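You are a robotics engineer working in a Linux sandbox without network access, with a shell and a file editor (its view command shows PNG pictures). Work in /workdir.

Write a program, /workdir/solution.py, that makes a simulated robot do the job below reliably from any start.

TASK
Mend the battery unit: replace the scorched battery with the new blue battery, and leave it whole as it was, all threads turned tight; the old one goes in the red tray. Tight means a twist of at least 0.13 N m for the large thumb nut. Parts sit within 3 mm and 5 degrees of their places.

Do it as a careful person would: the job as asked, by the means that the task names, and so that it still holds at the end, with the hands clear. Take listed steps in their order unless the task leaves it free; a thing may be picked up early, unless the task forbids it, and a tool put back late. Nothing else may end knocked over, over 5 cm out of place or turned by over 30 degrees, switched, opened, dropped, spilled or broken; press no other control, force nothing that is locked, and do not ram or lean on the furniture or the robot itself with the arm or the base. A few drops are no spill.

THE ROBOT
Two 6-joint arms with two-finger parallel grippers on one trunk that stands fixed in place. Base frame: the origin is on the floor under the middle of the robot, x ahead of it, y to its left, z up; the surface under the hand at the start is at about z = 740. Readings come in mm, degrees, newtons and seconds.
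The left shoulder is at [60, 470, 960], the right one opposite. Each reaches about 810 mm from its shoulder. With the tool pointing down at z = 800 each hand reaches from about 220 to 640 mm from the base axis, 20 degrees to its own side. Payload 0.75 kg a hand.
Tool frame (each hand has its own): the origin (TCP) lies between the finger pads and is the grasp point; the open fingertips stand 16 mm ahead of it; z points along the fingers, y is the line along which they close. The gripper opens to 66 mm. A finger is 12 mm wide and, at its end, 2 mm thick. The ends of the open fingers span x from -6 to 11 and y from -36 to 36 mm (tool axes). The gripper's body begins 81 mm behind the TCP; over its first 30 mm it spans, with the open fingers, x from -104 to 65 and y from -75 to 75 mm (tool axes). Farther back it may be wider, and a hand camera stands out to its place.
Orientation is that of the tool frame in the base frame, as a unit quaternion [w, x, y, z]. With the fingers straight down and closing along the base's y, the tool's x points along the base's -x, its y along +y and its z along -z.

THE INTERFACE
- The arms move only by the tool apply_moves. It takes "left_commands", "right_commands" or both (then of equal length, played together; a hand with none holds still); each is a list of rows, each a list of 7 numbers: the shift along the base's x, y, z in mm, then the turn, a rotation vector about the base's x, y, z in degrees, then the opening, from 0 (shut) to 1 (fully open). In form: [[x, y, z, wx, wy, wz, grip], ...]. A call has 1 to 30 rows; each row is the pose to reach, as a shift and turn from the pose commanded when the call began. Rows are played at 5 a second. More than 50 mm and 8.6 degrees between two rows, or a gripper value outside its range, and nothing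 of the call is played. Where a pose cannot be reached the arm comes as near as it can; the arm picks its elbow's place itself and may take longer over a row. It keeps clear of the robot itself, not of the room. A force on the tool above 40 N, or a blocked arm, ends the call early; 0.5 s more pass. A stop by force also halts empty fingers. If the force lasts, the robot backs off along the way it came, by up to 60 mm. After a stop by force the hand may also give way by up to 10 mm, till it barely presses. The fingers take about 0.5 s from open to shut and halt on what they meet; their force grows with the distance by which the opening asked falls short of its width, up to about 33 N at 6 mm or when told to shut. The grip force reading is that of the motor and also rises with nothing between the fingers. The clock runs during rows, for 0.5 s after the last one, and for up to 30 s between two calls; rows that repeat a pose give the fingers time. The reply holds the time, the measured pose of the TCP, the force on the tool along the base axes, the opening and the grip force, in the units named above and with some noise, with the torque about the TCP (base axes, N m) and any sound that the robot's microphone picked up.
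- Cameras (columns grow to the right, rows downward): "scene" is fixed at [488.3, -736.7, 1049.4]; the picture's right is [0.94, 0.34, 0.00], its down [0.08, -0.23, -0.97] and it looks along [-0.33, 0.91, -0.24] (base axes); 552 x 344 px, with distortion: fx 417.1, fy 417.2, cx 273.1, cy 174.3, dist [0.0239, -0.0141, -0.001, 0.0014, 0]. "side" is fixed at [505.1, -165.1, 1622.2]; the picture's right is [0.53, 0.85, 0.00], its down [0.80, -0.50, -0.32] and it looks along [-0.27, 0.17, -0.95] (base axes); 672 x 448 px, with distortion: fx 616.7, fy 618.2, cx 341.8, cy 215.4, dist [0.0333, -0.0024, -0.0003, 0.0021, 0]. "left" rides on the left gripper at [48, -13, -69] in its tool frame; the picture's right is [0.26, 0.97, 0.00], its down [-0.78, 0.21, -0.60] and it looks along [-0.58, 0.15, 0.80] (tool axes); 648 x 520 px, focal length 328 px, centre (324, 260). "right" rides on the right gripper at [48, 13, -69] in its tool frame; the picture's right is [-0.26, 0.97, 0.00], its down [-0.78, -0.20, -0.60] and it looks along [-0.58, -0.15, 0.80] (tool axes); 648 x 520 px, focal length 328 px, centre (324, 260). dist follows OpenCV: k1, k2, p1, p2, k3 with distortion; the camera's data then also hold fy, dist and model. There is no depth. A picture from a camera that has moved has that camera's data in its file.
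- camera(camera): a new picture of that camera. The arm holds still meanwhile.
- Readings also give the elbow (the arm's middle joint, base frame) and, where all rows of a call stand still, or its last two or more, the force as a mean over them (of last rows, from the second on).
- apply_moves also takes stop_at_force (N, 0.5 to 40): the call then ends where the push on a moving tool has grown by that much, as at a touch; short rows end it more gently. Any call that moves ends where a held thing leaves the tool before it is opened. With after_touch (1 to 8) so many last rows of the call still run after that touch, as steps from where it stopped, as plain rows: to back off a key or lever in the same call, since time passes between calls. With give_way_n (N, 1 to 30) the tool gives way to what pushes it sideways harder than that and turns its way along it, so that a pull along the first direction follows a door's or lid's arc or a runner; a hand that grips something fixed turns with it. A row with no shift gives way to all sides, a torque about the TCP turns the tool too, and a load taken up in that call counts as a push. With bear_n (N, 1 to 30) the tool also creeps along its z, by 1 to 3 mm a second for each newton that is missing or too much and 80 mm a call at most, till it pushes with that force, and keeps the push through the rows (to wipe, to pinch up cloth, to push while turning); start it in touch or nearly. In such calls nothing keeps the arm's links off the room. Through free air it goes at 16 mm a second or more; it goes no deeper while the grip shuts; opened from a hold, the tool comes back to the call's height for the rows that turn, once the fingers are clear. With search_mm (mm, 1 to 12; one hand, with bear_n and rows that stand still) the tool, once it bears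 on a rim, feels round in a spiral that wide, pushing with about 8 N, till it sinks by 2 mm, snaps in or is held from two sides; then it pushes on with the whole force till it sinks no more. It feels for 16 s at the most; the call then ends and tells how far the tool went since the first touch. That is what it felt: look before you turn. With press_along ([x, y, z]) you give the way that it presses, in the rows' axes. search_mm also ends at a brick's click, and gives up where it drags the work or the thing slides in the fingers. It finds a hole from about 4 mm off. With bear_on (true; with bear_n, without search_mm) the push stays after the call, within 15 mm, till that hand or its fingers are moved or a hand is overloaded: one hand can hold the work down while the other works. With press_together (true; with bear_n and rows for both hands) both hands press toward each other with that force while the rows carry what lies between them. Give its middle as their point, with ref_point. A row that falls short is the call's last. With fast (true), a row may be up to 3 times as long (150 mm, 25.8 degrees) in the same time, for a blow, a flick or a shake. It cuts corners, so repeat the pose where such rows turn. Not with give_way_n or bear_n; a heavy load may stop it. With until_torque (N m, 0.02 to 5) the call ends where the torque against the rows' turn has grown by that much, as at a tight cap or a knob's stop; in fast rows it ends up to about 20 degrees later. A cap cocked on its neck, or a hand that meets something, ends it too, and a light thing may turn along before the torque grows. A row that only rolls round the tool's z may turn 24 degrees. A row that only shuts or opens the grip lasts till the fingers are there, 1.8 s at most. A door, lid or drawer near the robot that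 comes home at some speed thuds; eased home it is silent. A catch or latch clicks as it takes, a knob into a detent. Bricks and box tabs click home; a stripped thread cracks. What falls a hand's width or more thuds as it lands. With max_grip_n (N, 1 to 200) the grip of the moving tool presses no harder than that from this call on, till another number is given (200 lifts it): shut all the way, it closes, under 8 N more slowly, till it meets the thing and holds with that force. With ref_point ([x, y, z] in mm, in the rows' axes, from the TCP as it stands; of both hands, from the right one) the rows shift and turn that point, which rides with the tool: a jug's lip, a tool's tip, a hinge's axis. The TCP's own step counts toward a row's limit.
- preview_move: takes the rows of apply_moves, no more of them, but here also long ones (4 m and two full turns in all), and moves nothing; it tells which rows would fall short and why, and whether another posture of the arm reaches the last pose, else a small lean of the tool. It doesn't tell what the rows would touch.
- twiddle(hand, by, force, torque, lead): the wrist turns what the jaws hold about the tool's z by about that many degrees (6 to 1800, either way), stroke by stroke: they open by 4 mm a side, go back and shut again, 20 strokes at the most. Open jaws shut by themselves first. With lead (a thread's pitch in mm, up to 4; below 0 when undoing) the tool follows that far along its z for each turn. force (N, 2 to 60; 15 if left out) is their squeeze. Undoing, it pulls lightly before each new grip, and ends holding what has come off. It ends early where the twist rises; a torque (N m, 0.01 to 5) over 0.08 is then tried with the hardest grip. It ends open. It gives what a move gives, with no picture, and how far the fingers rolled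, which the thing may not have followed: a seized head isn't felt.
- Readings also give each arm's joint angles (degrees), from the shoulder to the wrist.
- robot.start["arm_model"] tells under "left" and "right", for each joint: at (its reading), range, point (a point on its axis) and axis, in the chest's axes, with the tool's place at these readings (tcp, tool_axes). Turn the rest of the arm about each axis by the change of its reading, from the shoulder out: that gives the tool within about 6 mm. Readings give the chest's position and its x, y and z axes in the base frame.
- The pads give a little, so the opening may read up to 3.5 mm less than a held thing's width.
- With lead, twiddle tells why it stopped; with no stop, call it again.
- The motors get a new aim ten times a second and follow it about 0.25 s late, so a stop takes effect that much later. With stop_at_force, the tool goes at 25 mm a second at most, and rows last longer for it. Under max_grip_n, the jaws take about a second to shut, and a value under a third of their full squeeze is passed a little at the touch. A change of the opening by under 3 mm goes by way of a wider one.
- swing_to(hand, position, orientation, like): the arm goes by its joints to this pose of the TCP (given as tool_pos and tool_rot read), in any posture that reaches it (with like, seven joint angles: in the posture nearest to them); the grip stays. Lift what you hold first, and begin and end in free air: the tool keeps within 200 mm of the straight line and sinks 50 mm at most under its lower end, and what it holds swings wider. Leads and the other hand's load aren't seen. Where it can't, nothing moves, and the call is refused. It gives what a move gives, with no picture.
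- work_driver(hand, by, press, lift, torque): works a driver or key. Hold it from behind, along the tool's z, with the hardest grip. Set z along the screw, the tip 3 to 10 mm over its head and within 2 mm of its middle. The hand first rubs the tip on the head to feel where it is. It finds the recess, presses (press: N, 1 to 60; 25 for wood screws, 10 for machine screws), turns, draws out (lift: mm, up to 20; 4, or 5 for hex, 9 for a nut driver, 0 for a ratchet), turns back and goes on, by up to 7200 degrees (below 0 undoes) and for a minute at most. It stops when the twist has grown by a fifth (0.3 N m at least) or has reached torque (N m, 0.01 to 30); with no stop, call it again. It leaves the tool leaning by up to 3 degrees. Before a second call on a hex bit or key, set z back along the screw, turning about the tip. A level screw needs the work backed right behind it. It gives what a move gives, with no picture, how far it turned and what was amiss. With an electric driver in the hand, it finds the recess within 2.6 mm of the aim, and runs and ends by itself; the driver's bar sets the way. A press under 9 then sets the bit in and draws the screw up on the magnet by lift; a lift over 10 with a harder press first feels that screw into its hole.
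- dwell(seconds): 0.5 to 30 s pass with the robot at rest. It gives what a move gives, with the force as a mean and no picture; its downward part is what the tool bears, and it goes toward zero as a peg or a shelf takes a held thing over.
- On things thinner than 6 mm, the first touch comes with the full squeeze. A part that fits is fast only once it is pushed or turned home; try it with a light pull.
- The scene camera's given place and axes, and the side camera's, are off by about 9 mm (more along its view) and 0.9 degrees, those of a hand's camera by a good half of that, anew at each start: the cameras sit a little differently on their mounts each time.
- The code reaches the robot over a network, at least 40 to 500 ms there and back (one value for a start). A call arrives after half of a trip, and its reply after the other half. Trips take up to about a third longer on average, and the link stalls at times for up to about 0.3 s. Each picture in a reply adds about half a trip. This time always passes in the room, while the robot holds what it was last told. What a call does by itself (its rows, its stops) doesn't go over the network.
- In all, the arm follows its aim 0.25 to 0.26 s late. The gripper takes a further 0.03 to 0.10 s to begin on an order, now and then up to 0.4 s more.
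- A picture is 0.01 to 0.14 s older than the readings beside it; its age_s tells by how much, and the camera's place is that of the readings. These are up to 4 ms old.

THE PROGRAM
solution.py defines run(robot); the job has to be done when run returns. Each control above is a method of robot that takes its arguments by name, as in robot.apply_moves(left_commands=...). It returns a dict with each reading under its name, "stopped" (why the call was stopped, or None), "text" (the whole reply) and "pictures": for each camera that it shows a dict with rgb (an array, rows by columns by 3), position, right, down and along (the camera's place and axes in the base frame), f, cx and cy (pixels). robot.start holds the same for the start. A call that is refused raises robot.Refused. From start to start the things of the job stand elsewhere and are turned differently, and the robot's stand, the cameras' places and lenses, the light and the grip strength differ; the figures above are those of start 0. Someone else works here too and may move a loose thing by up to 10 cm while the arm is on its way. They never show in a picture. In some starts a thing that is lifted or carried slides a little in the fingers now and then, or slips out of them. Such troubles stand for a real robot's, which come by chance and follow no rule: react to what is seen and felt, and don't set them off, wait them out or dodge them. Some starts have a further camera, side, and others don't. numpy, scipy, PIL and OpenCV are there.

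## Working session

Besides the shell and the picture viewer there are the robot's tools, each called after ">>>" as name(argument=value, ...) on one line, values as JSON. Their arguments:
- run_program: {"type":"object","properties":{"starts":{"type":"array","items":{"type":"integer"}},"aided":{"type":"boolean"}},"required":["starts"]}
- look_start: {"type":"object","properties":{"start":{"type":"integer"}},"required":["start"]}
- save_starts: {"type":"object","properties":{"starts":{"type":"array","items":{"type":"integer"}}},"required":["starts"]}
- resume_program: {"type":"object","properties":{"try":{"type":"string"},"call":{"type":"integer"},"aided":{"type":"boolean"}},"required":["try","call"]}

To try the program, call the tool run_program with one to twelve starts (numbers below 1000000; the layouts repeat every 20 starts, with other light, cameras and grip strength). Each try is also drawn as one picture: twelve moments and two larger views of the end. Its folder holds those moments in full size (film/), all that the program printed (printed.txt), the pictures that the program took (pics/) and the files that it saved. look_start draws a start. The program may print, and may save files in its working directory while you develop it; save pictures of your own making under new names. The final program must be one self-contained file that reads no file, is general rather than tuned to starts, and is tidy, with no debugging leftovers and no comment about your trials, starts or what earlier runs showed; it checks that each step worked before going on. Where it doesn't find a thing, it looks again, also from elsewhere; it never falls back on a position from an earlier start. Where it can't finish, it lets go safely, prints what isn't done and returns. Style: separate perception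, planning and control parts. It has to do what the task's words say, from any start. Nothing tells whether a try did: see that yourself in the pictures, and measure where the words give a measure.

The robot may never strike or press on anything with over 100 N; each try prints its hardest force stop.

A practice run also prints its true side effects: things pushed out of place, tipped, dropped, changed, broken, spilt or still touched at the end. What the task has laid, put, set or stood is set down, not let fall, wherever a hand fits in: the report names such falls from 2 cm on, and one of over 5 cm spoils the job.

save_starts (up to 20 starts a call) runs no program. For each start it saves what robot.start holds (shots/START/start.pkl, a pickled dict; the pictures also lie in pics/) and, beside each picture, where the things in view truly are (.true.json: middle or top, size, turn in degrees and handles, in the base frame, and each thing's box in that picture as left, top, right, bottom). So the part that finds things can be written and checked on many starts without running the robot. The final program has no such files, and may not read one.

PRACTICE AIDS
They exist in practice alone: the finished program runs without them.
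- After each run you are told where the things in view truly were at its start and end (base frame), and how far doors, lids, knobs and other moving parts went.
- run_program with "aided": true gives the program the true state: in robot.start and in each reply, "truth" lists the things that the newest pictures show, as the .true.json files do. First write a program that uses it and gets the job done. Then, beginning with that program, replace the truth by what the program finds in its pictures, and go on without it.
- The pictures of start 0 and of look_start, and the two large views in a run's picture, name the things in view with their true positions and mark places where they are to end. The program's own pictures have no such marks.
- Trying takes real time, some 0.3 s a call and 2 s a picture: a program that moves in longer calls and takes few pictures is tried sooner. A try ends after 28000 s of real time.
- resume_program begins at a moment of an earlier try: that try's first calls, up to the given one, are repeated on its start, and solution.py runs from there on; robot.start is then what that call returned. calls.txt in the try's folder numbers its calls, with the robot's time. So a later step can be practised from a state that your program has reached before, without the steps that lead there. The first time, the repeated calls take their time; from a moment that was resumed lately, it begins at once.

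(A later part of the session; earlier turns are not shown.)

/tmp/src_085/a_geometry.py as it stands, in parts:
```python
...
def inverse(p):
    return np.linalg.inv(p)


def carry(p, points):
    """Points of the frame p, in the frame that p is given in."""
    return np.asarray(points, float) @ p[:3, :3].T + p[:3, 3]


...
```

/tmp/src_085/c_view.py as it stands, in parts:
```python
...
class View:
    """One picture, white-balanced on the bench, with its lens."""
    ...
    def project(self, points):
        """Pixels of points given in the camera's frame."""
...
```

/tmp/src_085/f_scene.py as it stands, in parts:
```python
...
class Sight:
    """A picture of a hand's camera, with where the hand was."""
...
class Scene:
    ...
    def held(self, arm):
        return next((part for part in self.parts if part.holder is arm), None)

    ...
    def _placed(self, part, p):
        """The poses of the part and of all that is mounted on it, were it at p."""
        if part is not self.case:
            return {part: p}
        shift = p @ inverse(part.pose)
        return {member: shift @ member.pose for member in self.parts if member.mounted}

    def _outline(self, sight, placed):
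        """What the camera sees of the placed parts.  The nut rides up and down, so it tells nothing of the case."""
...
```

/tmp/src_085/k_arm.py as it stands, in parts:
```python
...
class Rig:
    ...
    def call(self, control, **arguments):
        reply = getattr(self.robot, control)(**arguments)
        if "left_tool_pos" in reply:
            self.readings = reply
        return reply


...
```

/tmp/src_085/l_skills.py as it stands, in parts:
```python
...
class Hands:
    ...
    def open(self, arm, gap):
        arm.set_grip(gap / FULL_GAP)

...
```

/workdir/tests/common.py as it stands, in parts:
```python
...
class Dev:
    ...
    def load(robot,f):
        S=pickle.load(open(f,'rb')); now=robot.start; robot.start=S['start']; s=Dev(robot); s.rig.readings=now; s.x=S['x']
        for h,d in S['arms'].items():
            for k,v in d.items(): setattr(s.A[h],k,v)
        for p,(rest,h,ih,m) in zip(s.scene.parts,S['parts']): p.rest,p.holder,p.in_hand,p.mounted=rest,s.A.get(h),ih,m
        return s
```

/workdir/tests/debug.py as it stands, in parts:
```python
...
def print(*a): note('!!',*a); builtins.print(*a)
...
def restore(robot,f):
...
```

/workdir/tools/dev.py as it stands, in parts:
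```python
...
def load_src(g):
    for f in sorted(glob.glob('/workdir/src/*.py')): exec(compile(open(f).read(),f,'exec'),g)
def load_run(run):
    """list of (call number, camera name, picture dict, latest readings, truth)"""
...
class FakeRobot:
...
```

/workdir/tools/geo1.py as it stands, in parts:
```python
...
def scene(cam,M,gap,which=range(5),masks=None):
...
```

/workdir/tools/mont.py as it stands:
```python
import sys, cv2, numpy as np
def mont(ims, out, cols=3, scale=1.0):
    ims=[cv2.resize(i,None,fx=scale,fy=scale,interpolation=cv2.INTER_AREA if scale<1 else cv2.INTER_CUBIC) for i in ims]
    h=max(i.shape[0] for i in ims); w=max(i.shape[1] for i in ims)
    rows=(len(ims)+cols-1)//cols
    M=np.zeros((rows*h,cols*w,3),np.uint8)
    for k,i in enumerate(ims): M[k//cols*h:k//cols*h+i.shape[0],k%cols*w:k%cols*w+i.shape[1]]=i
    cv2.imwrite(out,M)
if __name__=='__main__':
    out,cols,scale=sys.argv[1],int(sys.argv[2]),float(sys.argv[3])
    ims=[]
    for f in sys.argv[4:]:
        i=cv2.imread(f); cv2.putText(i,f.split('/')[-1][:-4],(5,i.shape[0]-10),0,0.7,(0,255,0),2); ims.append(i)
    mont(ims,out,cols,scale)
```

```bash
cd /workdir && grep -n "put on the clamp bar" runs/086_start146/notes.txt | head; awk '/== put on the clamp bar/{c++} c==1' runs/086_start146/notes.txt | cut -c1-190 | head -70; grep -n "stopped" runs/086_start146/notes.txt | cut -c1-200
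```

```text
159:== put on the clamp bar call 179 t 401.40
208:!! Trying to put on the clamp bar: the clamp bar doesn't go into its place.
224:== put on the clamp bar call 285 t 637.20
273:!! Trying to put on the clamp bar: the clamp bar doesn't go into its place.
289:== put on the clamp bar call 383 t 853.60
== put on the clamp bar call 179 t 401.40
fetch clamp bar 0 right False 4 roll 63.00 tilt 0.00
look right clamp bar call 181
    fit case 0 0.86 121 [ 0.42 -0.4   0.34  0.03 -0.04 -0.01] [0.29 0.39 0.4 ] 0.68
    fit clamp bar 0 0.94 152 [-0.52 -2.67 -0.24  0.17 -0.08 -0.01] [0.1  0.54 0.48] 0.81
look right clamp bar call 183
    fit case 0 0.84 38 [ 0.65 -0.21  0.52  0.09 -0.06  0.  ] [0.34 0.5  0.43] 1.23
    fit clamp bar 0 0.96 159 [ 0.3   1.33 -0.67 -0.22 -0.21 -0.03] [0.09 0.43 0.32] 1.19
at clamp bar [ 0.87  0.47 -0.28 -0.01 -0.1   0.12]
look right clamp bar call 188
    fit clamp bar 0 0.83 120 [ 0.59  3.84 -1.77 -0.77  1.81  0.33] [0.13 0.95 0.38] 1.57
    fit case 0 0.85 108 [-0.49 -0.44 -0.11 -0.01  0.08 -0.02] [0.32 0.41 0.39] 0.43
in hand [-0.01 -0.62 13.76] [-0.64 -1.47] 27.50
look right case call 190
    fit clamp bar 0 0.81 115 [-0.18  0.36  0.46 -0.72 -0.9  -0.24] [0.16 0.97 0.4 ] 0.44
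    fit case 0 0.98 140 [ 0.05  0.46  0.21 -0.02 -0.35 -0.02] [0.1  0.11 0.21] 0.91
look right case call 193
    fit clamp bar 0 0.81 116 [ 0.03  0.07 -0.03  0.   -0.03 -0.  ] [0.15 0.96 0.38] 0.03
    fit case 0 0.99 134 [ 0.29  0.19  0.09 -0.02 -0.19  0.03] [0.09 0.14 0.18] 0.95
line up [-0.22  0.07 -0.03  0.1  -0.14 -0.08]
pass 17.00 (0 0 0) ([ 1.19  1.18 14.92] 0.05 0.17)
pass 17.00 (1.50 0 0.70) ([ 0.96 -0.99 15.02] 0.24 0.63)
pass 17.00 (-1.50 0 -0.70) ([ 0.73  1.66 15.02] 0.45 -0.58)
pass 17.00 (0 1.20 -0.40) ([ 0.26  1.54 15.03] 0.43 -0.27)
pass 17.00 (0 -1.20 0.40) ([ 1.85 -0.49 14.92] 0.24 0.43)
look right case call 217
    fit clamp bar 0 0.80 116 [-0.03  0.22  0.01 -0.07 -0.02 -0.05] [0.15 0.94 0.38] 0.08
    fit case 0 0.98 127 [-0.38 -0.12 -0.16 -0.08 -0.08  0.03] [0.1  0.16 0.2 ] 0.59
look right case call 223
    fit clamp bar 0 0.82 118 [ 0.01 -0.07  0.03  0.01 -0.02  0.01] [0.14 0.97 0.37] 0.03
    fit case 0 0.99 133 [ 0.2   0.21  0.07 -0.01 -0.09  0.03] [0.09 0.15 0.17] 0.73
line up [ 0.96  0.86 -0.06 -0.36 -0.11  0.08]
pass 17.00 (0 0 0) ([ 1.2   0.69 15.17] 0.61 0.27)
pass 17.00 (1.50 0 0.70) ([ 1.19 -1.14 14.96] 0.42 0.87)
pass 17.00 (-1.50 0 -0.70) ([ 0.64  1.68 15.26] 0.13 -0.72)
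pass 17.00 (0 1.20 -0.40) ([-0.1   0.55 15.16] 0.51 -0.33)
pass 17.00 (0 -1.20 0.40) ([ 3.01  1.74 15.37] 0.81 0.47)
look right case call 246
    fit clamp bar 0 0.85 121 [-0.04  0.11  0.21 -0.19  0.02 -0.03] [0.15 0.94 0.38] 0.10
    fit case 0 0.99 136 [ 0.09  0.13 -0.24 -0.02 -0.09  0.02] [0.09 0.15 0.19] 0.63
look right case call 250
    fit clamp bar 0 0.81 116 [ 0.02 -0.17 -0.17  0.23 -0.07  0.03] [0.15 0.97 0.39] 0.11
    fit case 0 0.99 134 [ 0.3  -0.23  0.1  -0.1  -0.06  0.03] [0.09 0.14 0.17] 0.89
line up [-0.13 -0.01  0.69 -0.17 -0.02  0.08]
pass 17.00 (0 0 0) ([ 1.18  1.49 15.21] 0.73 0.01)
pass 17.00 (1.50 0 0.70) ([ 1.86 -0.86 15.3 ] 0.43 0.42)
pass 17.00 (-1.50 0 -0.70) ([ 1.16  2.61 15.21] 0.41 -1.03)
pass 17.00 (0 1.20 -0.40) ([ 0.05  0.77 15.3 ] 0.22 -0.53)
pass 17.00 (0 -1.20 0.40) ([ 3.48 -0.19 15.21] 0.74 0.16)
!! Trying to put on the clamp bar: the clamp bar doesn't go into its place.
call 273
    fit case 0 0.97 142 [-0.16  0.15 -0.41 -0.25 -0.24  0.01] [0.12 0.19 0.25] 0.07
case rise -0.41
look right clamp bar call 277
    fit clamp bar 0 0.91 130 [-0.06  0.1   0.25 -0.22  0.   -0.04] [0.15 0.95 0.39] 0.12
    fit case 0 0.98 140 [ 0.12  0.11  0.05 -0.04 -0.21 -0.05] [0.09 0.15 0.19] 0.58
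in hand [-0.65 -0.39 13.01] [-1.62 -0.46] 27.50
park clamp bar [-90. -60.   5.] -0.47 103.43
look right clamp bar call 279
    fit clamp bar 0 0.87 126 [ 0.05 -1.84 -0.12  1.03 -0.47  0.12] [0.13 0.7  0.33] 0.72
    fit case 0 0.87 106 [ 0.86 -0.57  0.2   0.15  0.11 -0.11] [0.48 0.3  0.33] 1.22
down clamp bar -1.42 -1.43
look right clamp bar call 285
    fit case 0 0.93 78 [ 0.35 -0.09 -0.09  0.01  0.04 -0.1 ] [0.38 0.31 0.27] 0.62
    fit clamp bar 0 0.93 152 [-0.41 -3.29 -0.31  0.01 -0.08  0.14] [0.09 0.64 0.41] 0.93
```

```bash
cd /workdir/tools && python3 - <<'EOF'
from dev import *
L=pickle.load(open('../runs/086_start146/log.pkl','rb'))
for i,(n,k,r) in enumerate(L):
    if n=='camera' and 179<=i<=450:
        print(i,[(x['name'][-4:],x['centre'],x['yaw'],x.get('tilt',0)) for x in r['truth'] if any(w in x['name'] for w in ('bar','case')) and 'centre' in x])
EOF
cd /workdir; awk '/== put on the clamp bar/{c++} c==3' runs/086_start146/notes.txt | grep -v "^look\|fit case" | cut -c1-150 | head -32; grep -n "BAR_HOLE\|STUD_RADIUS\|PIN_TOP" src/b_shapes.py; grep -n "def track_held" -A32 src/f_scene.py
```

```text
179 [(' bar', [277.0, -154.0, 745.0], -60.0, 0), ('case', [365.0, -87.0, 765.0], -90.0, 0)]
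181 [(' bar', [277.0, -154.0, 745.0], -60.0, 0), ('case', [365.0, -87.0, 765.0], -90.0, 0)]
183 [(' bar', [277.0, -154.0, 745.0], -60.0, 0), ('case', [365.0, -87.0, 765.0], -90.0, 0)]
188 [(' bar', [276.0, -153.0, 796.0], -60.0, 1), ('case', [365.0, -87.0, 765.0], -90.0, 0)]
190 [(' bar', [363.0, -93.0, 807.0], -90.0, 2), ('case', [365.0, -87.0, 765.0], -90.0, 0)]
193 [(' bar', [364.0, -93.0, 801.0], -90.0, 2), ('case', [365.0, -87.0, 765.0], -90.0, 0)]
217 [(' bar', [365.0, -95.0, 808.0], -90.0, 2), ('case', [365.0, -87.0, 765.0], -90.0, 0)]
223 [(' bar', [363.0, -94.0, 801.0], -90.0, 2), ('case', [365.0, -87.0, 765.0], -90.0, 0)]
246 [(' bar', [365.0, -94.0, 810.0], -90.0, 2), ('case', [365.0, -87.0, 765.0], -90.0, 0)]
250 [(' bar', [364.0, -93.0, 800.0], -90.0, 2), ('case', [365.0, -87.0, 765.0], -90.0, 0)]
275 [(' bar', [368.0, -93.0, 821.0], -90.0, 3), ('case', [365.0, -87.0, 765.0], -90.0, 0)]
277 [(' bar', [368.0, -94.0, 813.0], -90.0, 3), ('case', [365.0, -87.0, 765.0], -90.0, 0)]
279 [(' bar', [276.0, -152.0, 802.0], -90.0, 3), ('case', [365.0, -87.0, 765.0], -90.0, 0)]
285 [(' bar', [274.0, -153.0, 745.0], -90.0, 0), ('case', [365.0, -87.0, 765.0], -90.0, 0)]
287 [(' bar', [274.0, -153.0, 745.0], -90.0, 0), ('case', [365.0, -87.0, 765.0], -90.0, 0)]
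289 [(' bar', [274.0, -153.0, 745.0], -90.0, 0), ('case', [365.0, -87.0, 765.0], -90.0, 0)]
294 [(' bar', [271.0, -154.0, 796.0], -90.0, 1), ('case', [365.0, -87.0, 765.0], -90.0, 0)]
296 [(' bar', [363.0, -95.0, 807.0], -91.0, 1), ('case', [365.0, -87.0, 765.0], -90.0, 0)]
300 [(' bar', [365.0, -93.0, 800.0], -90.0, 2), ('case', [365.0, -87.0, 765.0], -90.0, 0)]
323 [(' bar', [366.0, -93.0, 810.0], -90.0, 2), ('case', [365.0, -87.0, 765.0], -90.0, 0)]
327 [(' bar', [364.0, -93.0, 801.0], -90.0, 2), ('case', [365.0, -87.0, 765.0], -90.0, 0)]
349 [(' bar', [365.0, -93.0, 812.0], -90.0, 2), ('case', [365.0, -87.0, 765.0], -90.0, 0)]
352 [(' bar', [364.0, -92.0, 801.0], -90.0, 2), ('case', [365.0, -87.0, 765.0], -90.0, 0)]
373 [(' bar', [366.0, -94.0, 815.0], -90.0, 2), ('case', [365.0, -87.0, 765.0], -90.0, 0)]
375 [(' bar', [366.0, -94.0, 810.0], -90.0, 2), ('case', [365.0, -87.0, 765.0], -90.0, 0)]
377 [(' bar', [276.0, -152.0, 799.0], -90.0, 2), ('case', [365.0, -87.0, 765.0], -90.0, 0)]
383 [(' bar', [274.0, -152.0, 745.0], -90.0, 0), ('case', [365.0, -87.0, 765.0], -90.0, 0)]
385 [(' bar', [274.0, -152.0, 745.0], -90.0, 0), ('case', [365.0, -87.0, 765.0], -90.0, 0)]
387 [(' bar', [274.0, -152.0, 745.0], -90.0, 0), ('case', [365.0, -87.0, 765.0], -90.0, 0)]
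396 [(' bar', [268.0, -151.0, 795.0], -89.0, 0), ('case', [365.0, -87.0, 765.0], -90.0, 0)]
398 [(' bar', [362.0, -94.0, 807.0], -91.0, 1), ('case', [365.0, -87.0, 765.0], -90.0, 0)]
404 [(' bar', [364.0, -92.0, 802.0], -90.0, 2), ('case', [365.0, -87.0, 765.0], -90.0, 0)]
429 [(' bar', [365.0, -95.0, 808.0], -90.0, 1), ('case', [365.0, -87.0, 765.0], -90.0, 0)]
433 [(' bar', [364.0, -92.0, 800.0], -90.0, 2), ('case', [365.0, -87.0, 765.0], -90.0, 0)]
== put on the clamp bar call 383 t 853.60
fetch clamp bar 0 right False 1 roll 33.00 tilt 0.00
    fit clamp bar 0 0.94 156 [ 0.07 -0.03 -0.05  0.08 -0.    0.07] [0.1  0.59 0.44] 0.20
    fit clamp bar 0 0.95 157 [ 0.14  0.7  -0.47 -0.12 -0.11 -0.08] [0.09 0.38 0.33] 0.89
at clamp bar [-0.32 -1.08  0.01 -0.19  0.11  0.38]
    fit clamp bar 0 0.91 131 [ 0.39  3.87 -1.04 -1.06  0.01  0.76] [0.13 0.93 0.36] 1.41
in hand [-0.48 -0.46 13.44] [-0.68  0.15] 27.50
    fit clamp bar 0 0.82 118 [ 0.    0.88  0.18 -0.58  0.54 -0.14] [0.14 0.97 0.38] 0.40
    fit clamp bar 0 0.83 119 [ 0.    0.04 -0.02 -0.01  0.08  0.02] [0.15 0.97 0.38] 0.03
line up [ 0.4  -0.14 -1.   -0.49 -0.43 -0.1 ]
pass 17.00 (0 0 0) ([ 1.19  0.76 15.11] 0.43 -0.20)
pass 17.00 (1.50 0 0.70) ([ 0.42 -1.22 15.11] 0.12 0.91)
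pass 17.00 (-1.50 0 -0.70) ([ 1.    2.31 15.12] 0.44 -0.58)
pass 17.00 (0 1.20 -0.40) ([ 0.17  0.8  15.32] 0.32 -0.33)
pass 17.00 (0 -1.20 0.40) ([ 2.42  0.14 14.91] 0.31 0.56)
    fit clamp bar 0 0.81 117 [-0.01  0.11 -0.01  0.01 -0.06 -0.01] [0.14 0.94 0.36] 0.04
    fit clamp bar 0 0.82 118 [-0.01 -0.21  0.1   0.03  0.02  0.01] [0.14 0.98 0.37] 0.08
line up [-0.01  0.13  1.34  0.03 -0.36 -0.05]
pass 17.00 (0 0 0) ([ 2.03  1.8  15.46] 0.46 0.15)
pass 17.00 (1.50 0 0.70) ([ 0.86 -1.55 15.46] 0.37 0.75)
pass 17.00 (-1.50 0 -0.70) ([ 0.39  2.5  15.16] 0.12 -0.65)
pass 17.00 (0 1.20 -0.40) ([-0.18  0.72 15.26] 0.15 -0.20)
pass 17.00 (0 -1.20 0.40) ([ 3.05  1.15 15.26] 0.66 0.44)
    fit clamp bar 0 0.85 122 [ 0.    0.28  0.11 -0.17 -0.02 -0.  ] [0.14 0.95 0.38] 0.12
    fit clamp bar 0 0.82 118 [-0.   -0.16 -0.11  0.18 -0.02 -0.  ] [0.14 0.99 0.37] 0.09
line up [ 0.25  0.27  1.94 -0.12  0.06  0.06]
pass 17.00 (0 0 0) ([ 0.25  0.46 15.26] 0.13 -0.06)
pass 17.00 (1.50 0 0.70) ([ 0.74 -1.75 15.46] 0.04 0.54)
pass 17.00 (-1.50 0 -0.70) ([-0.03  4.22 11.36] 0.43 -0.56)
pass 8.00 (0 0 0) ([0.44 4.37 3.86] 0.54 0.54)
home 0.00 ([ 0.55  4.17 -0.45] 0.53 0.04)
    fit clamp bar 0 0.90 121 [-0.14  0.47  0.57 -0.91  0.69 -0.13] [0.23 0.59 0.86] 0.46
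16:STUD_TOP, STUD_RADIUS = 50.0, 3.0
17:PIN_Y, PIN_TOP, PIN_RADIUS = 66.0, 41.0, 2.0
24:BAR_HOLE, BAR_END_HOLE = 3.5, 2.85
439:    def track_held(self, sight):
440-        """See how the held part sits in the fingers."""
441-        part = self.held(sight.arm)
442-        if part is self.nut and part.lying != UPRIGHT:
443-            return
444-        for leeway in (self.HELD, self.LOOSE):
445-            seen = self.fit(sight, part, part.pose, leeway)
446-            if seen is not None:
447-                if part is self.nut:
448-                    note('    nut z', (seen - part.pose)[2, 3])  #dbg
449-                    seen[:3, 3] = sight.level(seen, part.pose[2, 3])[:3, 3]
450-                part.in_hand = inverse(sight.tool) @ seen
451-                break
452-        part.made_out = seen is not None
453-
454-    def measure_nut(self, sight):
455-        """How high the nut stands above its seat on the stud, or None if it isn't on the stud."""
456-        seen = self.fit(sight, self.nut, self.nut.pose, (0.3, 0.3, 1.5, 0.3, 0.3, 0.01))
457-        if seen is None:
458-            return None
459-        rise = self.off_seat(self.nut, seen)[0][2]
460-        self.nut.rest = raised(self.seat(self.nut), rise)
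461-        return rise
462-
463-
464-def large_patches(mask, cells):
465-    labels, sizes = cv2.connectedComponentsWithStats(mask.astype(np.uint8))[1:3]
466-    return mask & (sizes[labels, cv2.CC_STAT_AREA] >= cells)
467-
468-
469-class BenchMap:
470-    """Which places on the bench have been seen bare."""
471-
```

```bash
cd /workdir && cat tools/dev.py | head -60; cat tools/map.py | head -20; ls runs/086_start146/*.pkl | tr '\n' ' '; sed -n 1,168p src/f_scene.py
```

```text
import sys,glob,json,pickle,os
sys.path.insert(0,'/workdir/tools')
import numpy as np, cv2
np.set_printoptions(precision=2,suppress=True,linewidth=220)
from mont import mont
def load_src(g):
    for f in sorted(glob.glob('/workdir/src/*.py')): exec(compile(open(f).read(),f,'exec'),g)
def load_run(run):
    """list of (call number, camera name, picture dict, latest readings, truth)"""
    L=pickle.load(open(run+'/log.pkl','rb'))
    F=[f for f in sorted(glob.glob(run+'/pics/*.png'),key=lambda f:int(os.path.basename(f).split('_')[0])) if not os.path.basename(f).startswith('000_')]
    out=[];last=L[0][2];k=len(F)-sum(len(r.get('pictures') or {}) for n,kw,r in L[1:])
    for i,(n,kw,r) in enumerate(L):
        if 'left_tool_pos' in r: last=r
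        if i and r.get('pictures'):
            for c,p in r['pictures'].items():
                p=dict(p); assert F[k].endswith(c+'.png'),(F[k],c); p['rgb']=cv2.imread(F[k])[...,::-1]; p['file']=F[k]; k+=1
                out.append((i,c,p,last,r.get('truth')))
    return L,out
class FakeRobot:
    class Refused(Exception): pass
    def __init__(s,start): s.start=start; s.log=[0]
def replay(g,run):
    """job, and sights of all pictures of a run (arm error zero, mounts from the last snapshot)"""
    L,P=load_run(run); F=sorted(glob.glob(run+'/snap_*.pkl'),key=lambda f:int(f.split('_')[-1][:-4]))
    job=g['Job'](FakeRobot(pickle.load(open(F[0],'rb'))['start'] if F else L[0][2])); A={a.side:a for a in job.arms}
    if F:
        for a,d in zip(job.arms,pickle.load(open(F[-1],'rb'))['arms']): a.mount=d['mount']
    S={}
    for i,c,p,last,t in P:
        job.hands.rig.readings=last; S[i]=g['Sight'](g['View'](p),A[c]); S[i].file=p['file']; S[i].truth=t
    return job,S,L
def overlay(g,job,sight,parts,im=None):
    im=cv2.imread(sight.file) if im is None else im
    for part in parts:
        o=job.scene._outline(sight,job.scene._placed(part,part.pose))
        for x,y in sight.view.project(g['carry'](g['inverse'](sight.camera),o.points)):
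            if 0<=x<2000 and 0<=y<2000: cv2.circle(im,(int(x*16),int(y*16)),12,(0,255,0),-1,cv2.LINE_AA,4)
    return im
"""map.py run snap: the bench map with the reach of both arms"""
from dev import *
g={}; load_src(g); exec(open('/workdir/tests/debug.py').read(),g)
globals().update({k:v for k,v in g.items() if not k.startswith('__')})
Arm.tool=property(lambda s:hand_pose((300,300,1000)))
run='../runs/'+sys.argv[1]; L=pickle.load(open(run+'/log.pkl','rb')); job=restore(FakeRobot(L[0][2]),run+'/snap_%s.pkl'%sys.argv[2])
b=job.scene.bench; G=b.grid
room=b.room(G.reshape(-1,3),skip=job.scene.new).reshape(G.shape[:2])
tools=np.tile(hand_pose((0,0,0)),(*G.shape[:2],1,1)); tools[...,:3,3]=G; tools[...,2,3]=BENCH+22
im=np.zeros((*G.shape[:2],3),np.uint8); im[room>0]=110; im[room>8]=170; im[room>26]=220; im[b.clutter]=(0,0,120)
im=cv2.resize(im,None,fx=4,fy=4,interpolation=0)
for a,c in zip(job.arms,((255,0,0),(0,160,0))):
    for lim in (2,20):
        m=cv2.resize(((a.spare_reach(tools)>lim)&~a.shoulder_spent(tools)).astype(np.uint8),None,fx=4,fy=4,interpolation=0)
        cv2.drawContours(im,cv2.findContours(m,cv2.RETR_LIST,cv2.CHAIN_APPROX_NONE)[0],-1,c,1)
for p in job.scene.parts+[job.scene.case]:
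    pts=carry(p.pose,p.half*[(1,1,0),(1,-1,0),(-1,-1,0),(-1,1,0)])[:,:2]-G[0,0,:2]
    cv2.polylines(im,[np.int32(pts[:,::-1])],True,(0,200,255),1); print(p.name,p.pose[:3,3].round(),round(yaw_of(p.pose)))
print(G[0,0],G[-1,-1],[a.error.round(1) for a in job.arms])
cv2.imwrite('../view/a.jpg',im[::-1,::-1])
runs/086_start146/log.pkl runs/086_start146/snap_109.pkl runs/086_start146/snap_127.pkl runs/086_start146/snap_17.pkl runs/086_start146/snap_179.pkl runs/086_start146/snap_273.pkl runs/086_start146/snap_285.pkl runs/086_start146/snap_371.pkl runs/086_start146/snap_383.pkl runs/086_start146/snap_478.pkl runs/086_start146/snap_509.pkl runs/086_start146/snap_91.pkl 

# ======================================================================================
# Perception: where the parts are
# ======================================================================================

class Sight:
    """A picture of a hand's camera, with where the hand was."""

    def __init__(self, view, arm):
        self.view, self.arm = view, arm
        self.joints, self.place, self.finger_solids = arm.joints, arm.place, finger_solids(arm.gap)

    @property
    def tool(self):
        return self.arm.true_pose(self.joints, self.place)

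    @property
    def camera(self):
        return self.tool @ self.arm.mount

    @property
    def fingers(self):
        tool = self.tool
        return [solid.placed(tool) for solid in self.finger_solids]

    def level(self, seen, z):
        """The level pose at height z that lies on the same line of sight as the seen one."""
        eye = self.camera[:3, 3]
        return level_pose(*(eye + (seen[:3, 3] - eye) * (z - eye[2]) / (seen[2, 3] - eye[2])), yaw_of(seen))

    def shows_well(self, place):
        """Whether a place lies close by, well inside the picture, and is seen aslant."""
        way, local = place - self.camera[:3, 3], carry(inverse(self.camera), place)
        return (length(way) < 190 and length(way[:2]) > 0.25 * length(way)
                and self.view.contains(self.view.project(local), 50))

    def plan(self, grid, names, solids):
        """The named colours at a grid of points, from -1 (not at all) to 1; 0 where hidden."""
        camera = self.camera
        local = carry(inverse(camera), grid)
        pixels = self.view.project(local)
        seen = self.view.contains(pixels, 1) & (local[..., 2] > 20)
        for solid in self.fingers + solids:
            seen[seen] = ~solid.hides(camera[:3, 3], grid[seen], margin=1.5)
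        return {name: (2 * self.view.sample(pixels, self.view.colours[name]) - 1) * seen for name in names}


class Registration:
    """A Kalman filter for how far the arms' readings are off, and for where the case stands.

    An arm's error is an offset of each joint, a shift of its foot, and a passing rest at the tool
    that changes with the posture.  The filter's last three numbers are the case's x, y and yaw."""

    LASTING = (1.5, 0.6, 0.7, 3.5, 2.0, 3.0, 4.0, 3.0, 2.0)
    PASSING = (0.8, 0.8, 0.7, 0.4, 0.5, 0.25)

    def __init__(self, arms):
        self.columns = {arm: np.arange(15 * k, 15 * k + 15) for k, arm in enumerate(arms)}
        self.covariance = np.diag(np.square(np.r_[np.tile(self.LASTING + self.PASSING, len(arms)), 0, 0, 0]))
        self.looked_from = {arm: arm.tool for arm in arms}
        for arm in arms:    # the joints' offsets largely cancel in the tool's place
            effect = self._tool_effect(arm, arm.joints)[:3]
            gain = self.covariance @ effect.T @ np.linalg.inv(self.doubt(effect) + 5.0 ** 2 * np.eye(3))
            self.covariance -= gain @ effect @ self.covariance

    def _tool_effect(self, arm, joints):
        effect = np.zeros((6, len(self.covariance)))
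        effect[:, self.columns[arm]] = np.c_[arm.kinematics.forward(joints)[1], np.eye(6)[:, :3], np.eye(6)]
        return effect

    def effect(self, sight, pivot, case=None):
        """The step that the pivot seems to make for each of the filter's numbers; it may ride on the case."""
        def lever(origin):
            result = np.eye(6)
            result[:3, 3:] = np.radians(np.cross(np.eye(3), pivot[:3, 3] - origin[:3, 3])).T
            return np.kron(np.eye(2), pivot[:3, :3].T) @ result

        effect = -lever(sight.tool) @ self._tool_effect(sight.arm, sight.joints)
        if case is not None:
            effect[:, -3:] = lever(case)[:, (0, 1, 5)]
        return effect

    def doubt(self, effect):
        return effect @ self.covariance @ effect.T

    def learn(self, effect, doubt, fit):
        """Correct the arms by a fit; returns the correction of the case."""
        gain = self.covariance @ effect.T @ np.linalg.inv(doubt)
        self.covariance = (self.covariance + self.covariance.T) / 2 + gain @ (fit.spread - doubt) @ gain.T
        change = gain @ fit.step
        for arm, columns in self.columns.items():
            arm.error = arm.error + change[columns]
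        return np.r_[change[-3:-1], 0, 0, 0, change[-1]]

    def follow(self, arm):
        """Let the passing error fade by the way that the arm has gone since it last looked."""
        way, self.looked_from[arm] = motion(self.looked_from[arm], arm.tool), arm.tool
        keep = np.exp(-0.03 - (length(way[:3]) + length(way[3:])) / 150)
        passing = self.columns[arm][-6:]
        self.covariance[passing] *= keep
        self.covariance[:, passing] *= keep
        self.covariance[passing, passing] += (1 - keep ** 2) * np.square(self.PASSING)
        arm.error = arm.error * np.r_[np.ones(9), np.full(6, keep)]

    def loosen_case(self, shift, yaw):
        self.covariance[-3:, -3:] += np.diag(np.square([shift, shift, yaw]))


def peaks(scores, grid, count):
    """The best few scores of some layers over a grid, well apart; each with its layer and its place."""
    found = []
    while scores.max() > 0.3 and len(found) < count:
        layer, row, column = np.unravel_index(scores.argmax(), scores.shape)
        found.append((scores.max(), layer, grid[row, column, :2]))
        scores = scores * (np.linalg.norm(grid - grid[row, column], axis=2) > 25)
    return found


Match = namedtuple("Match", "merit pose lying")


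class Scene:
    """The parts, and how they are found and followed in pictures."""

    # How far a part may be from where it is expected: three shifts and three turns.
    FIXED = (0.2, 0.2, 0.2, 0.15, 0.15, 0.1)
    NEAR = (4, 4, 0.4, 0.4, 0.4, 3)
    FOUND = (12, 12, 10, 3, 3, 8)
    FALLEN = (8, 8, 2, 1, 1, 10)
    LOOSE = (8, 8, 10, 8, 8, 8)
    HELD = (3, 3, 3, 3, 3, 3)

    def __init__(self, arms):
        self.registration, self.bench = Registration(arms), BenchMap(self)
        self.case, self.bar, self.nut, self.tray = case_part(), bar_part(), nut_part(), tray_part()
        self.good = battery_part("good battery", "blue")
        self.old = battery_part("scorched battery", "brown")
        self.new = battery_part("new battery", "blue")
        self.parts = [self.case, self.tray, self.good, self.old, self.new, self.bar, self.nut]
        self.case.rest, self.case.mounted = level_pose(0, 0, BENCH), True
        for part in (self.good, self.old, self.bar, self.nut):
            part.rest, part.mounted = self.seat(part), True

    def seat(self, part):
        """Where the part belongs.  The case's y points from the scorched battery to the good one."""
        middle = POCKET_FLOOR + BATTERY_HALF[2]
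        bar = middle + BATTERY_HALF[2] + BAR_HALF[2]
        places = {self.good: (0, POCKET_Y, middle), self.old: (0, -POCKET_Y, middle),
                  self.new: (0, -POCKET_Y, middle), self.bar: (0, 0, bar),
                  self.nut: (0, 0, bar + BAR_HALF[2] + NUT_HALF_HEIGHT)}
        return self.case.pose @ pose(places[part])

    def off_seat(self, part, p):
        """How far the pose p lies from the part's seat; end for end makes no difference."""
        between = inverse(self.seat(part)) @ p
        return between[:3, 3], tilt_of(between), 0.0 if part is self.nut else wrap(yaw_of(between), 180)

    def seated(self, part, p):
        shift, tilt, yaw = self.off_seat(part, p)
        return np.abs(shift).max() < 2.5 and tilt < 3 and abs(yaw) < 3

    def in_tray(self, part):
        return (self.tray.pose is not None and part.known and not (part.holder or part.perched)
                and outside(self.tray.pose, part.pose[:3, 3], TRAY_HALF) < -BATTERY_HALF[1])

    def held(self, arm):
        return next((part for part in self.parts if part.holder is arm), None)
```

```bash
cd /workdir && sed -n 181,262p src/f_scene.py; cat src/d_fit.py
```

```text
    def _placed(self, part, p):
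        """The poses of the part and of all that is mounted on it, were it at p."""
        if part is not self.case:
            return {part: p}
        shift = p @ inverse(part.pose)
        return {member: shift @ member.pose for member in self.parts if member.mounted}

    def _outline(self, sight, placed):
        """What the camera sees of the placed parts.  The nut rides up and down, so it tells nothing of the case."""
        eye = sight.camera[:3, 3]
        poses = {**{part: part.pose for part in self.parts if part.known}, **placed}
        solids = {part: part.solid.placed(p) for part, p in poses.items()}
        return Outline.joined(
            in_sight(part.outline(carry(inverse(p), eye)).placed(p), eye,
                     sight.fingers + [solid for other, solid in solids.items() if other is not part])
            for part, p in placed.items() if part is not self.nut or self.case not in placed)

    def _match(self, sight, part, guess, leeway, learn=False):
        """Lay the part's outline on the picture near the guess; None where it doesn't fit there.
        With learn, what the leeway doesn't account for is put down to the arm and to the case."""
        pivot = guess @ pose((0, 0, DECK)) if part is self.case else guess
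        if part is self.nut and part.holder is sight.arm:    # too small to tell its distance and slant well
            leeway = (*leeway[:2], 2.0, 0.3, 0.3, 0.01)
        effect = self.registration.effect(sight, pivot, self.case.pose if part.mounted else None)
        own = np.diag(np.square(leeway))
        doubt = own if part.holder else own + self.registration.doubt(effect)
        fit = best_fit(sight.view, sight.camera, lambda shift: self._outline(sight, self._placed(part, shift @ guess)),
                       pivot, doubt)
        note('    fit', part.name, part.lying, round(fit.support, 2), fit.points, fit.step, np.sqrt(np.diag(fit.spread))[:3], fit.surprise)  #dbg
        support, points = (0.45, 20) if part is self.nut else (0.65, 80 if part is self.case and not learn else 28)
        vague = max(fit.spread[0, 0], fit.spread[1, 1]) > (5.0 if part in (self.case, self.tray) else 2.5) ** 2
        if fit.support < support or fit.points < points or fit.surprise > 5.5 or vague:
            return None
        if not learn:
            return Match(merit(fit), nudged(pivot, fit.step) @ inverse(pivot) @ guess, part.lying)
        self._put_case(moved(self.case.pose, self.registration.learn(effect, doubt, fit)))
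        return Match(merit(fit), nudged(guess, own @ np.linalg.solve(doubt, fit.step)), part.lying)

    def fit(self, sight, part, guess, leeway, learn=False):
        """The part's pose by its outline near the guess, or None."""
        match = self._match(sight, part, guess, leeway, learn)
        return match.pose if match else None

    def _overlay_nut(self, sight, place, ground, roll, yaw, reach):
        """Match the nut's marks near the line of sight to a place, for one way to lie on a ground so high."""
        lying, eye, to_camera = 90 * round(roll / 90), sight.camera[:3, 3], inverse(sight.camera)
        rotation = turn((0, 0, yaw)) @ turn(roll * self.nut.hinge)
        z = BENCH + ground + np.abs(turn(roll * self.nut.hinge)[2]) @ (NUT_RIM, 0, NUT_HALF_HEIGHT)
        body = pose(sight.level(pose(place), z)[:3, 3], rotation)
        solids = [part.solid.placed(part.pose) for part in self.parts if part.known and part is not self.nut]
        marks = in_sight(nut_marks(carry(inverse(body), eye)).placed(body), eye, sight.fingers + solids)
        score, way = best_overlay(sight.view, marks.placed(to_camera), carry(to_camera, body[:3, 3]), reach)
        place = sight.level(pose(carry(sight.camera, way)), z)[:3, 3]
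        disc = np.array([ring_outline(place, radius, "metal").points for radius in (5.0, 8.5)])
        coloured = sight.view.sample(sight.view.project(carry(to_camera, disc)), sight.view.colours["vivid"]).mean()
        under, beside = self.tops(disc, skip=self.nut), self.tops(place, 15.0, skip=self.nut)
        rests = abs(under.max() - ground) < 2 if roll == lying else under.min() - 2 < ground < beside - 2
        # Marks are found by chance more readily where the collar or the flutes show, and among other parts.
        score -= 0.18 * (lying != UPRIGHT) + 0.12 * (roll != lying) + 0.15 * (beside > TRAY_WALL + 1)
        score -= 0.5 * (coloured + self.bench.cluttered(place)) + 0.4 * (not rests)
        return Match(score, pose(place, rotation @ turn(-lying * self.nut.hinge)), lying)

    @staticmethod
    def _finer(roll):
        """Small changes of roll and yaw that are worth trying for a nut that lies so."""
        if roll % 90:
            return [(lean, twist) for lean in (-8, 0, 8) for twist in (-10, 0, 10)]
        return [(0, twist) for twist in (-10, -5, 0, 5, 10) if roll == ON_SIDE or twist == 0]

    def _spot_nut(self, sight, guess):
        """The matches for the nut about the guess: the best of all the ways to lie there, if it is good enough."""
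        place = guess[:3, 3]
        grounds = np.unique(self.tops(plan_grid(place, (16, 16), 4.0, 0.0), skip=self.nut).round())
        rolls = (28, 50, ON_SIDE, 130, 152) if len(grounds) > 1 else (ON_SIDE,)
        ways = [(UPRIGHT, yaw_of(guess)), (UPSIDE_DOWN, yaw_of(guess))]
        ways += [(roll, yaw) for roll in rolls for yaw in range(0, 360, 20 if roll == ON_SIDE else 30)]
        tried = [(self._overlay_nut(sight, place, ground, roll, yaw, 13.0), ground, roll, yaw)
                 for ground in grounds for roll, yaw in ways]
        best = max((self._overlay_nut(sight, match.pose[:3, 3], ground, roll + lean, yaw + twist, 3.0)
                    for match, ground, roll, yaw in sorted(tried, key=lambda trial: -trial[0].merit)[:6]
                    for lean, twist in self._finer(roll)), key=lambda match: match.merit)
        note('    nut', best.lying, best.merit, best.pose[:3, 3], tilt_of(best.pose), grounds)  #dbg


class Solid:
    """A convex body, given by its faces; it hides what lies behind it."""

    def __init__(self, normals, distances):
        self.normals, self.distances = unit(normals), np.array(distances, float)

    @staticmethod
    def box(half):
        return Solid(np.r_[np.eye(3), -np.eye(3)], np.r_[half, half])

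    @staticmethod
    def disc(radius, low, high):
        rim = ring_outline(np.zeros(3), 1.0, "dark", count=12).out
        return Solid(np.r_[rim, [(0, 0, 1), (0, 0, -1)]], [radius] * 12 + [high, -low])

    @staticmethod
    def hull(points):
        faces = ConvexHull(points).equations
        return Solid(faces[:, :3], -faces[:, 3])

    def placed(self, p):
        normals = self.normals @ p[:3, :3].T
        return Solid(normals, self.distances + normals @ p[:3, 3])

    def shrunk_toward(self, eye):
        """A small copy near the eye, which hides all that is seen in line with the body."""
        return Solid(self.normals, self.distances / 3 + 2 / 3 * self.normals @ eye)

    def hides(self, eye, points, margin=0.8):
        room = self.distances + margin - self.normals @ eye
        rate = (points - eye) @ self.normals.T
        crossing = room / np.where(np.abs(rate) < 1e-9, 1e-9, rate)
        enters = np.where(rate < 0, crossing, 0.0).max(1)
        leaves = np.where(rate >= 0, crossing, 1.0).min(1)
        return np.maximum(enters, 0.0) < np.minimum(leaves, 1.0)


def in_sight(outline, eye, solids):
    seen = np.ones(len(outline), bool)
    for solid in solids:
        seen &= ~solid.hides(eye, outline.points)
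    return outline[seen]


# What align() finds.  step: how the pivot has to be nudged; spread: the covariance of that step;
# support: the share of the visible outline that lies on edges; points: how many of its points do;
# surprise: by how many standard deviations the step exceeds what was expected.
Fit = namedtuple("Fit", "step spread support points surprise")


def align(view, camera, outline_from, pivot, doubt, reaches, start=np.zeros(6)):
    """Move a model until its outline lies on the picture's edges.

    outline_from(shift) gives the visible outline of the model when moved by shift.  The model moves
    and turns about the pivot; doubt is the covariance of that step.  Edges are sought ever more
    closely, by the reaches in pixels."""
    prior = np.linalg.inv(doubt)
    step, to_camera = start, inverse(camera)
    for reach in reaches:
        frame = nudged(pivot, step)
        outline = outline_from(frame @ inverse(pivot)).placed(to_camera)
        outline = outline[(outline.points[:, 2] > 20) & view.contains(view.project(outline.points), 4)]
        if len(outline) < 5:
            return Fit(np.zeros(6), doubt, 0.0, 0, 0.0)
        pixels, normals = image_normals(view, outline)
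        distance, clarity = find_edges(view, pixels, normals, outline.tone, reach)
        targets = pixels + distance[:, None] * normals
        local = carry(inverse(to_camera @ frame), outline.points)

        def misses(trial):
            seen = view.project(carry(to_camera @ nudged(pivot, trial), local))
            return ((seen - targets) * normals).sum(1)

        miss = misses(step)
        slope = np.stack([(misses(step + 0.01 * e) - miss) / 0.01 for e in np.eye(6)], 1)
        for scale in np.geomspace(reach, max(0.6, reach / 4), 5):
            weight = 0.5 * clarity * outline.trust / (1 + (miss / scale) ** 2) ** 2
            information = slope.T @ (slope * weight[:, None]) + prior
            step = step - np.linalg.solve(information, slope.T @ (weight * miss) + prior @ step)
            miss = misses(step)
    on_edge = (np.abs(miss) < 1.2) & (clarity > 0.3)
    return Fit(step, np.linalg.inv(information), float(outline.trust @ on_edge / outline.trust.sum()),
               int(on_edge.sum()), float(np.sqrt(step @ prior @ step)))


def likely_steps(view, camera, outline, pivot, span, count=3):
    """Try an outline all over a span (across, up and round) of the pivot; returns the steps that
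    lay it best on the picture's edges."""
    to_camera = inverse(camera)
    seen = outline.placed(to_camera)
    outline = outline[(seen.points[:, 2] > 20) & view.contains(view.project(seen.points), -30)]
    outline = outline[::len(outline) // 150 + 1]
    if len(outline) < 10:
        return []
    seen, local = outline.placed(to_camera), carry(inverse(pivot), outline.points)
    normals = image_normals(view, seen)[1]
    size = 4.5 * np.median(seen.points[:, 2]) / view.focal[0]
    across, up, round_ = (np.arange(-count, count + 1) * size * stride for count, stride
                          in zip(np.minimum(span // (size * np.array([1, 2.5, 1.4])), (15, 2, 5)), (1, 2.5, 1.4)))
    slides = np.stack(np.meshgrid(across, across, [0.0]), -1).reshape(-1, 3)
    trials = np.array([(0, 0, z, 0, 0, yaw) for z in up for yaw in round_])
    scores = np.zeros((len(trials), len(slides)))
    for k, trial in enumerate(trials):
        pixels = view.project(carry(to_camera @ pivot, carry(nudged(np.eye(4), trial), local) + slides[:, None]))
        inner, outer = (view.sample(pixels + side * normals, view.smooth) for side in (-3.5, 3.5))
        contrast = fall_in_tone(inner - outer, outline.tone) / (np.maximum(inner, outer).max(2) + 0.3)
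        scores[k] = (np.clip(contrast / 0.2, -0.5, 1) * view.contains(pixels)) @ outline.trust
    steps = []
    for _ in range(count):
        k, s = np.unravel_index(scores.argmax(), scores.shape)
        steps.append(trials[k] + np.r_[slides[s], 0, 0, 0])
        scores[:, np.linalg.norm(slides - slides[s], axis=1) < 3 * size] = -np.inf
    return steps


def merit(fit):
    return fit.points * fit.support - fit.surprise ** 2


def best_fit(view, camera, outline_from, pivot, doubt):
    """align() from where the model is expected and, unless that fits well, from other likely starts."""
    fits = [align(view, camera, outline_from, pivot, doubt, (10, 6, 4, 3, 2))]
    if fits[0].support < 0.85:
        deviation = np.sqrt(np.diag(doubt))
        span = 3 * np.array([deviation[:2].max() + 1, deviation[2], deviation[5]])
        fits += [align(view, camera, outline_from, pivot, doubt, (6, 4, 3, 2), step)
                 for step in likely_steps(view, camera, outline_from(np.eye(4)), pivot, span)]
    return max(fits, key=merit)


def best_overlay(view, outline, middle, reach):
    """Slide an outline, given in the camera's frame around a middle point, over the picture's grain.
    Returns the best score within the reach, and the direction in which the middle lies then."""
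    scale, centre = view.focal[0] / max(middle[2], 20.0), view.project(middle)
    if len(outline) < 10:
        return 0.0, middle
    pixels, normals = image_normals(view, outline)
    x, y = normals.T
    one_way, either_way = np.c_[0 * normals, normals], np.c_[x * x - y * y, 2 * x * y, 0 * normals]
    wanted = np.where(outline.tone.any(1)[:, None], one_way, either_way)
    cells = np.rint(pixels - centre).astype(int)
    size, reach = np.abs(cells).max(), int(reach * scale)
    kernel = np.zeros((2 * size + 1, 2 * size + 1, 4), np.float32)
    np.add.at(kernel, (cells[:, 1] + size, cells[:, 0] + size), wanted * outline.trust[:, None])
    around = np.stack(np.meshgrid(*2 * [np.arange(-size - reach, size + reach + 1)]), -1) + np.rint(centre)
    patch = view.sample(around, view.grain) * view.contains(around)[..., None]
    _, score, _, place = cv2.minMaxLoc(cv2.matchTemplate(patch, kernel, cv2.TM_CCORR))
    return score, view.rays(np.rint(centre) + place - reach)[0]
```

```bash
cd /workdir/tools && cat > ov.py <<'EOF'
"""ov.py run snap call...: overlay the held part (green) and the case (magenta) as in the snapshot"""
from dev import *
g={}; load_src(g); exec(open('/workdir/tests/debug.py').read(),g)
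globals().update({k:v for k,v in g.items() if not k.startswith('__')})
run='../runs/'+sys.argv[1]; L,P=load_run(run); 
rob=FakeRobot(pickle.load(open(run+'/snap_%s.pkl'%sys.argv[2],'rb'))['start']); job=restore(rob,run+'/snap_%s.pkl'%sys.argv[2])
A={a.side:a for a in job.arms}; ims=[]
for i,c,p,last,t in P:
    if str(i) in sys.argv[3:]:
        job.hands.rig.readings=last; s=Sight(View(p),A[c]); im=cv2.resize(cv2.imread(p['file']),None,fx=2,fy=2,interpolation=cv2.INTER_CUBIC)
        im=(255*(im/255)**0.7).astype(np.uint8)
        for part,col in ((job.scene.held(A[c]),(0,255,0)),(job.scene.case,(255,0,255))):
            if part is None: continue
            o=job.scene._outline(s,job.scene._placed(part,part.pose))
            for x,y in s.view.project(carry(inverse(s.camera),o.points)):
                if 0<=x<2000 and 0<=y<2000: cv2.circle(im,(int((2*x+.5)*16),int((2*y+.5)*16)),24,col,-1,cv2.LINE_AA,4)
        ims.append(im[:,200:1000])
cv2.imwrite('../view/a.jpg',np.hstack(ims))
EOF
python3 ov.py 086_start146 273 250
```

```text
(no output)
```

View /workdir/view/a.jpg

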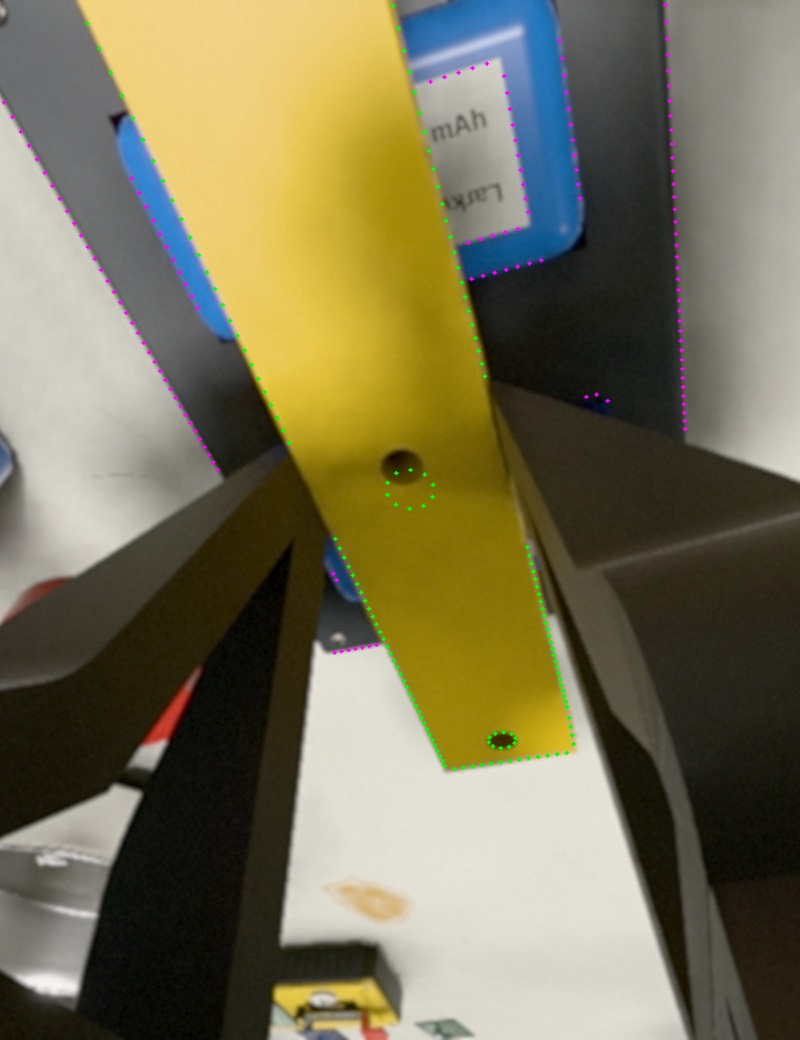

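```bash
cd /workdir && sed -n 1,225p src/c_view.py | grep -n "def find_edges" -A32; grep -n "def ring_outline" -A12 src/c_view.py; grep -n "def box_outline" -A40 src/c_view.py; grep -n "^TONES" -A8 src/*.py; grep -n "def fall_in_tone" -A8 src/c_view.py
```

```text
203:def find_edges(view, pixels, normals, tones, reach):
204-    """Search across each edge for the step in tone.  Returns how many pixels farther out it
205-    lies and how clear it is (0 to 1)."""
206-    steps = np.arange(-reach - 2, reach + 2.01, 0.5)
207-    across = pixels[:, None] + normals[:, None] * steps[:, None]
208-    sideways = np.c_[-normals[:, 1], normals[:, 0]][:, None]
209-    colours = sum(view.sample(across + shift * sideways) for shift in (-1.0, 0.0, 1.0)) / 3
210-    smooth = cv2.GaussianBlur(colours, (7, 1), 1.2)
211-    fall = fall_in_tone(smooth[:, :-6] - smooth[:, 6:], tones[:, None])
212-    brightness = np.maximum(colours[:, :-6].max(2), colours[:, 6:].max(2))
213-    steps = steps[3:-3]
214-    contrast = fall / (brightness + 0.3)
215-    best = np.argmax(contrast * np.exp(-0.5 * (steps / (0.9 * reach + 0.5)) ** 2), 1)
216-    rows = np.arange(len(best))
217-    for _ in range(3):
218-        best = np.clip(best, 1, len(steps) - 2)
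219-        best += np.argmax(fall[rows[:, None], best[:, None] + (-1, 0, 1)], 1) - 1
220-    inside = (best > 0) & (best < len(steps) - 1)
221-    best = np.clip(best, 1, len(steps) - 2)
222-    before, peak, after = (fall[rows, best + k] for k in (-1, 0, 1))
223-    fine = np.clip(0.5 * (after - before) / np.maximum(2 * peak - before - after, 1e-6), -1, 1)
224-    clarity = np.clip((contrast[rows, best] - 0.035) / 0.12, 0, 1) * inside
225-    return steps[best] + 0.5 * fine, clarity
136:def ring_outline(centre, radius, tone, trust=1.0, count=16):
137-    """A level circle whose inside has the tone."""
138-    angles = np.arange(count) * 2 * np.pi / count
139-    out = np.c_[np.cos(angles), np.sin(angles), np.zeros(count)]
140-    return Outline(centre + radius * out, np.cross((0, 0, 1), out), out, tone, trust)
141-
142-
143-def cylinder_outline(eye, radius, low, high, tone):
144-    """The edges of a cylinder around the z axis, as seen from the eye."""
145-    parts = []
146-    for z, facing in ((high, eye[2] > high), (low, eye[2] < low)):
147-        ring = ring_outline(np.array([0, 0, z]), radius, tone, count=int(4 * radius))
148-        parts.append(ring if facing else ring[ring.out @ eye > radius + 0.2 * abs(eye[2] - z)])
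168:def box_outline(eye, half, rounding, tone, trust=1.0, foot_trust=1.0):
169-    """The contour of a box with rounded edges around the origin, as seen from the eye."""
170-    core = np.array(half, float) - rounding
171-    parts = []
172-    for axis in range(3):
173-        a, b = (axis + 1) % 3, (axis + 2) % 3
174-        run = np.eye(3)[axis] * max(core[axis] - 0.7, 0.5)
175-        for sign_a, sign_b in ((-1, -1), (-1, 1), (1, -1), (1, 1)):
176-            if (eye[a] * sign_a > half[a]) == (eye[b] * sign_b > half[b]):
177-                continue
178-            middle = np.zeros(3)
179-            middle[a], middle[b] = sign_a * core[a], sign_b * core[b]
180-            out = unit(np.cross(run, eye - middle))
181-            out *= np.sign(out @ middle)
182-            weight = trust * (foot_trust if middle[2] < 0 else 1.0)
183-            if weight > 0:
184-                edge = middle + rounding * out
185-                parts.append(line_outline(edge - run, edge + run, out, tone, weight))
186-    return Outline.joined(parts)
187-
188-
189-def image_normals(view, outline):
190-    """Pixels of an outline given in the camera's frame, and its outward normals there."""
191-    pixels = view.project(outline.points)
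192-    run = unit(view.project(outline.points + 0.2 * outline.along) - pixels)
193-    normals = np.c_[run[:, 1], -run[:, 0]]
194-    outward = view.project(outline.points + 0.2 * outline.out) - pixels
195-    return pixels, normals * np.sign((normals * outward).sum(1))[:, None]
196-
197-
198-def fall_in_tone(change, tones):
199-    """How much of each tone there is in a change of colour."""
200-    return np.where(tones.any(-1), (change * tones).sum(-1), 0.7 * np.linalg.norm(change, axis=-1))
201-
202-
203-def find_edges(view, pixels, normals, tones, reach):
204-    """Search across each edge for the step in tone.  Returns how many pixels farther out it
205-    lies and how clear it is (0 to 1)."""
206-    steps = np.arange(-reach - 2, reach + 2.01, 0.5)
207-    across = pixels[:, None] + normals[:, None] * steps[:, None]
208-    sideways = np.c_[-normals[:, 1], normals[:, 0]][:, None]
src/c_view.py:8:TONES = {
src/c_view.py-9-    "yellow": (0.5, 0.5, -1.0),
src/c_view.py-10-    "blue": (-0.7, -0.3, 1.0),
src/c_view.py-11-    "brown": (0.1, 1.9, -2.0),
src/c_view.py-12-    "red": (1.0, -0.5, -0.5),
src/c_view.py-13-    "dark": (-0.33, -0.34, -0.33),
src/c_view.py-14-    "light": (0.5, 0.5, 0.0),
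src/c_view.py-15-    "metal": (0.0, 0.0, 0.0),    # mirrors what is around it: any step in colour counts
src/c_view.py-16-}
198:def fall_in_tone(change, tones):
199-    """How much of each tone there is in a change of colour."""
200-    return np.where(tones.any(-1), (change * tones).sum(-1), 0.7 * np.linalg.norm(change, axis=-1))
201-
202-
203-def find_edges(view, pixels, normals, tones, reach):
204-    """Search across each edge for the step in tone.  Returns how many pixels farther out it
205-    lies and how clear it is (0 to 1)."""
206-    steps = np.arange(-reach - 2, reach + 2.01, 0.5)
```

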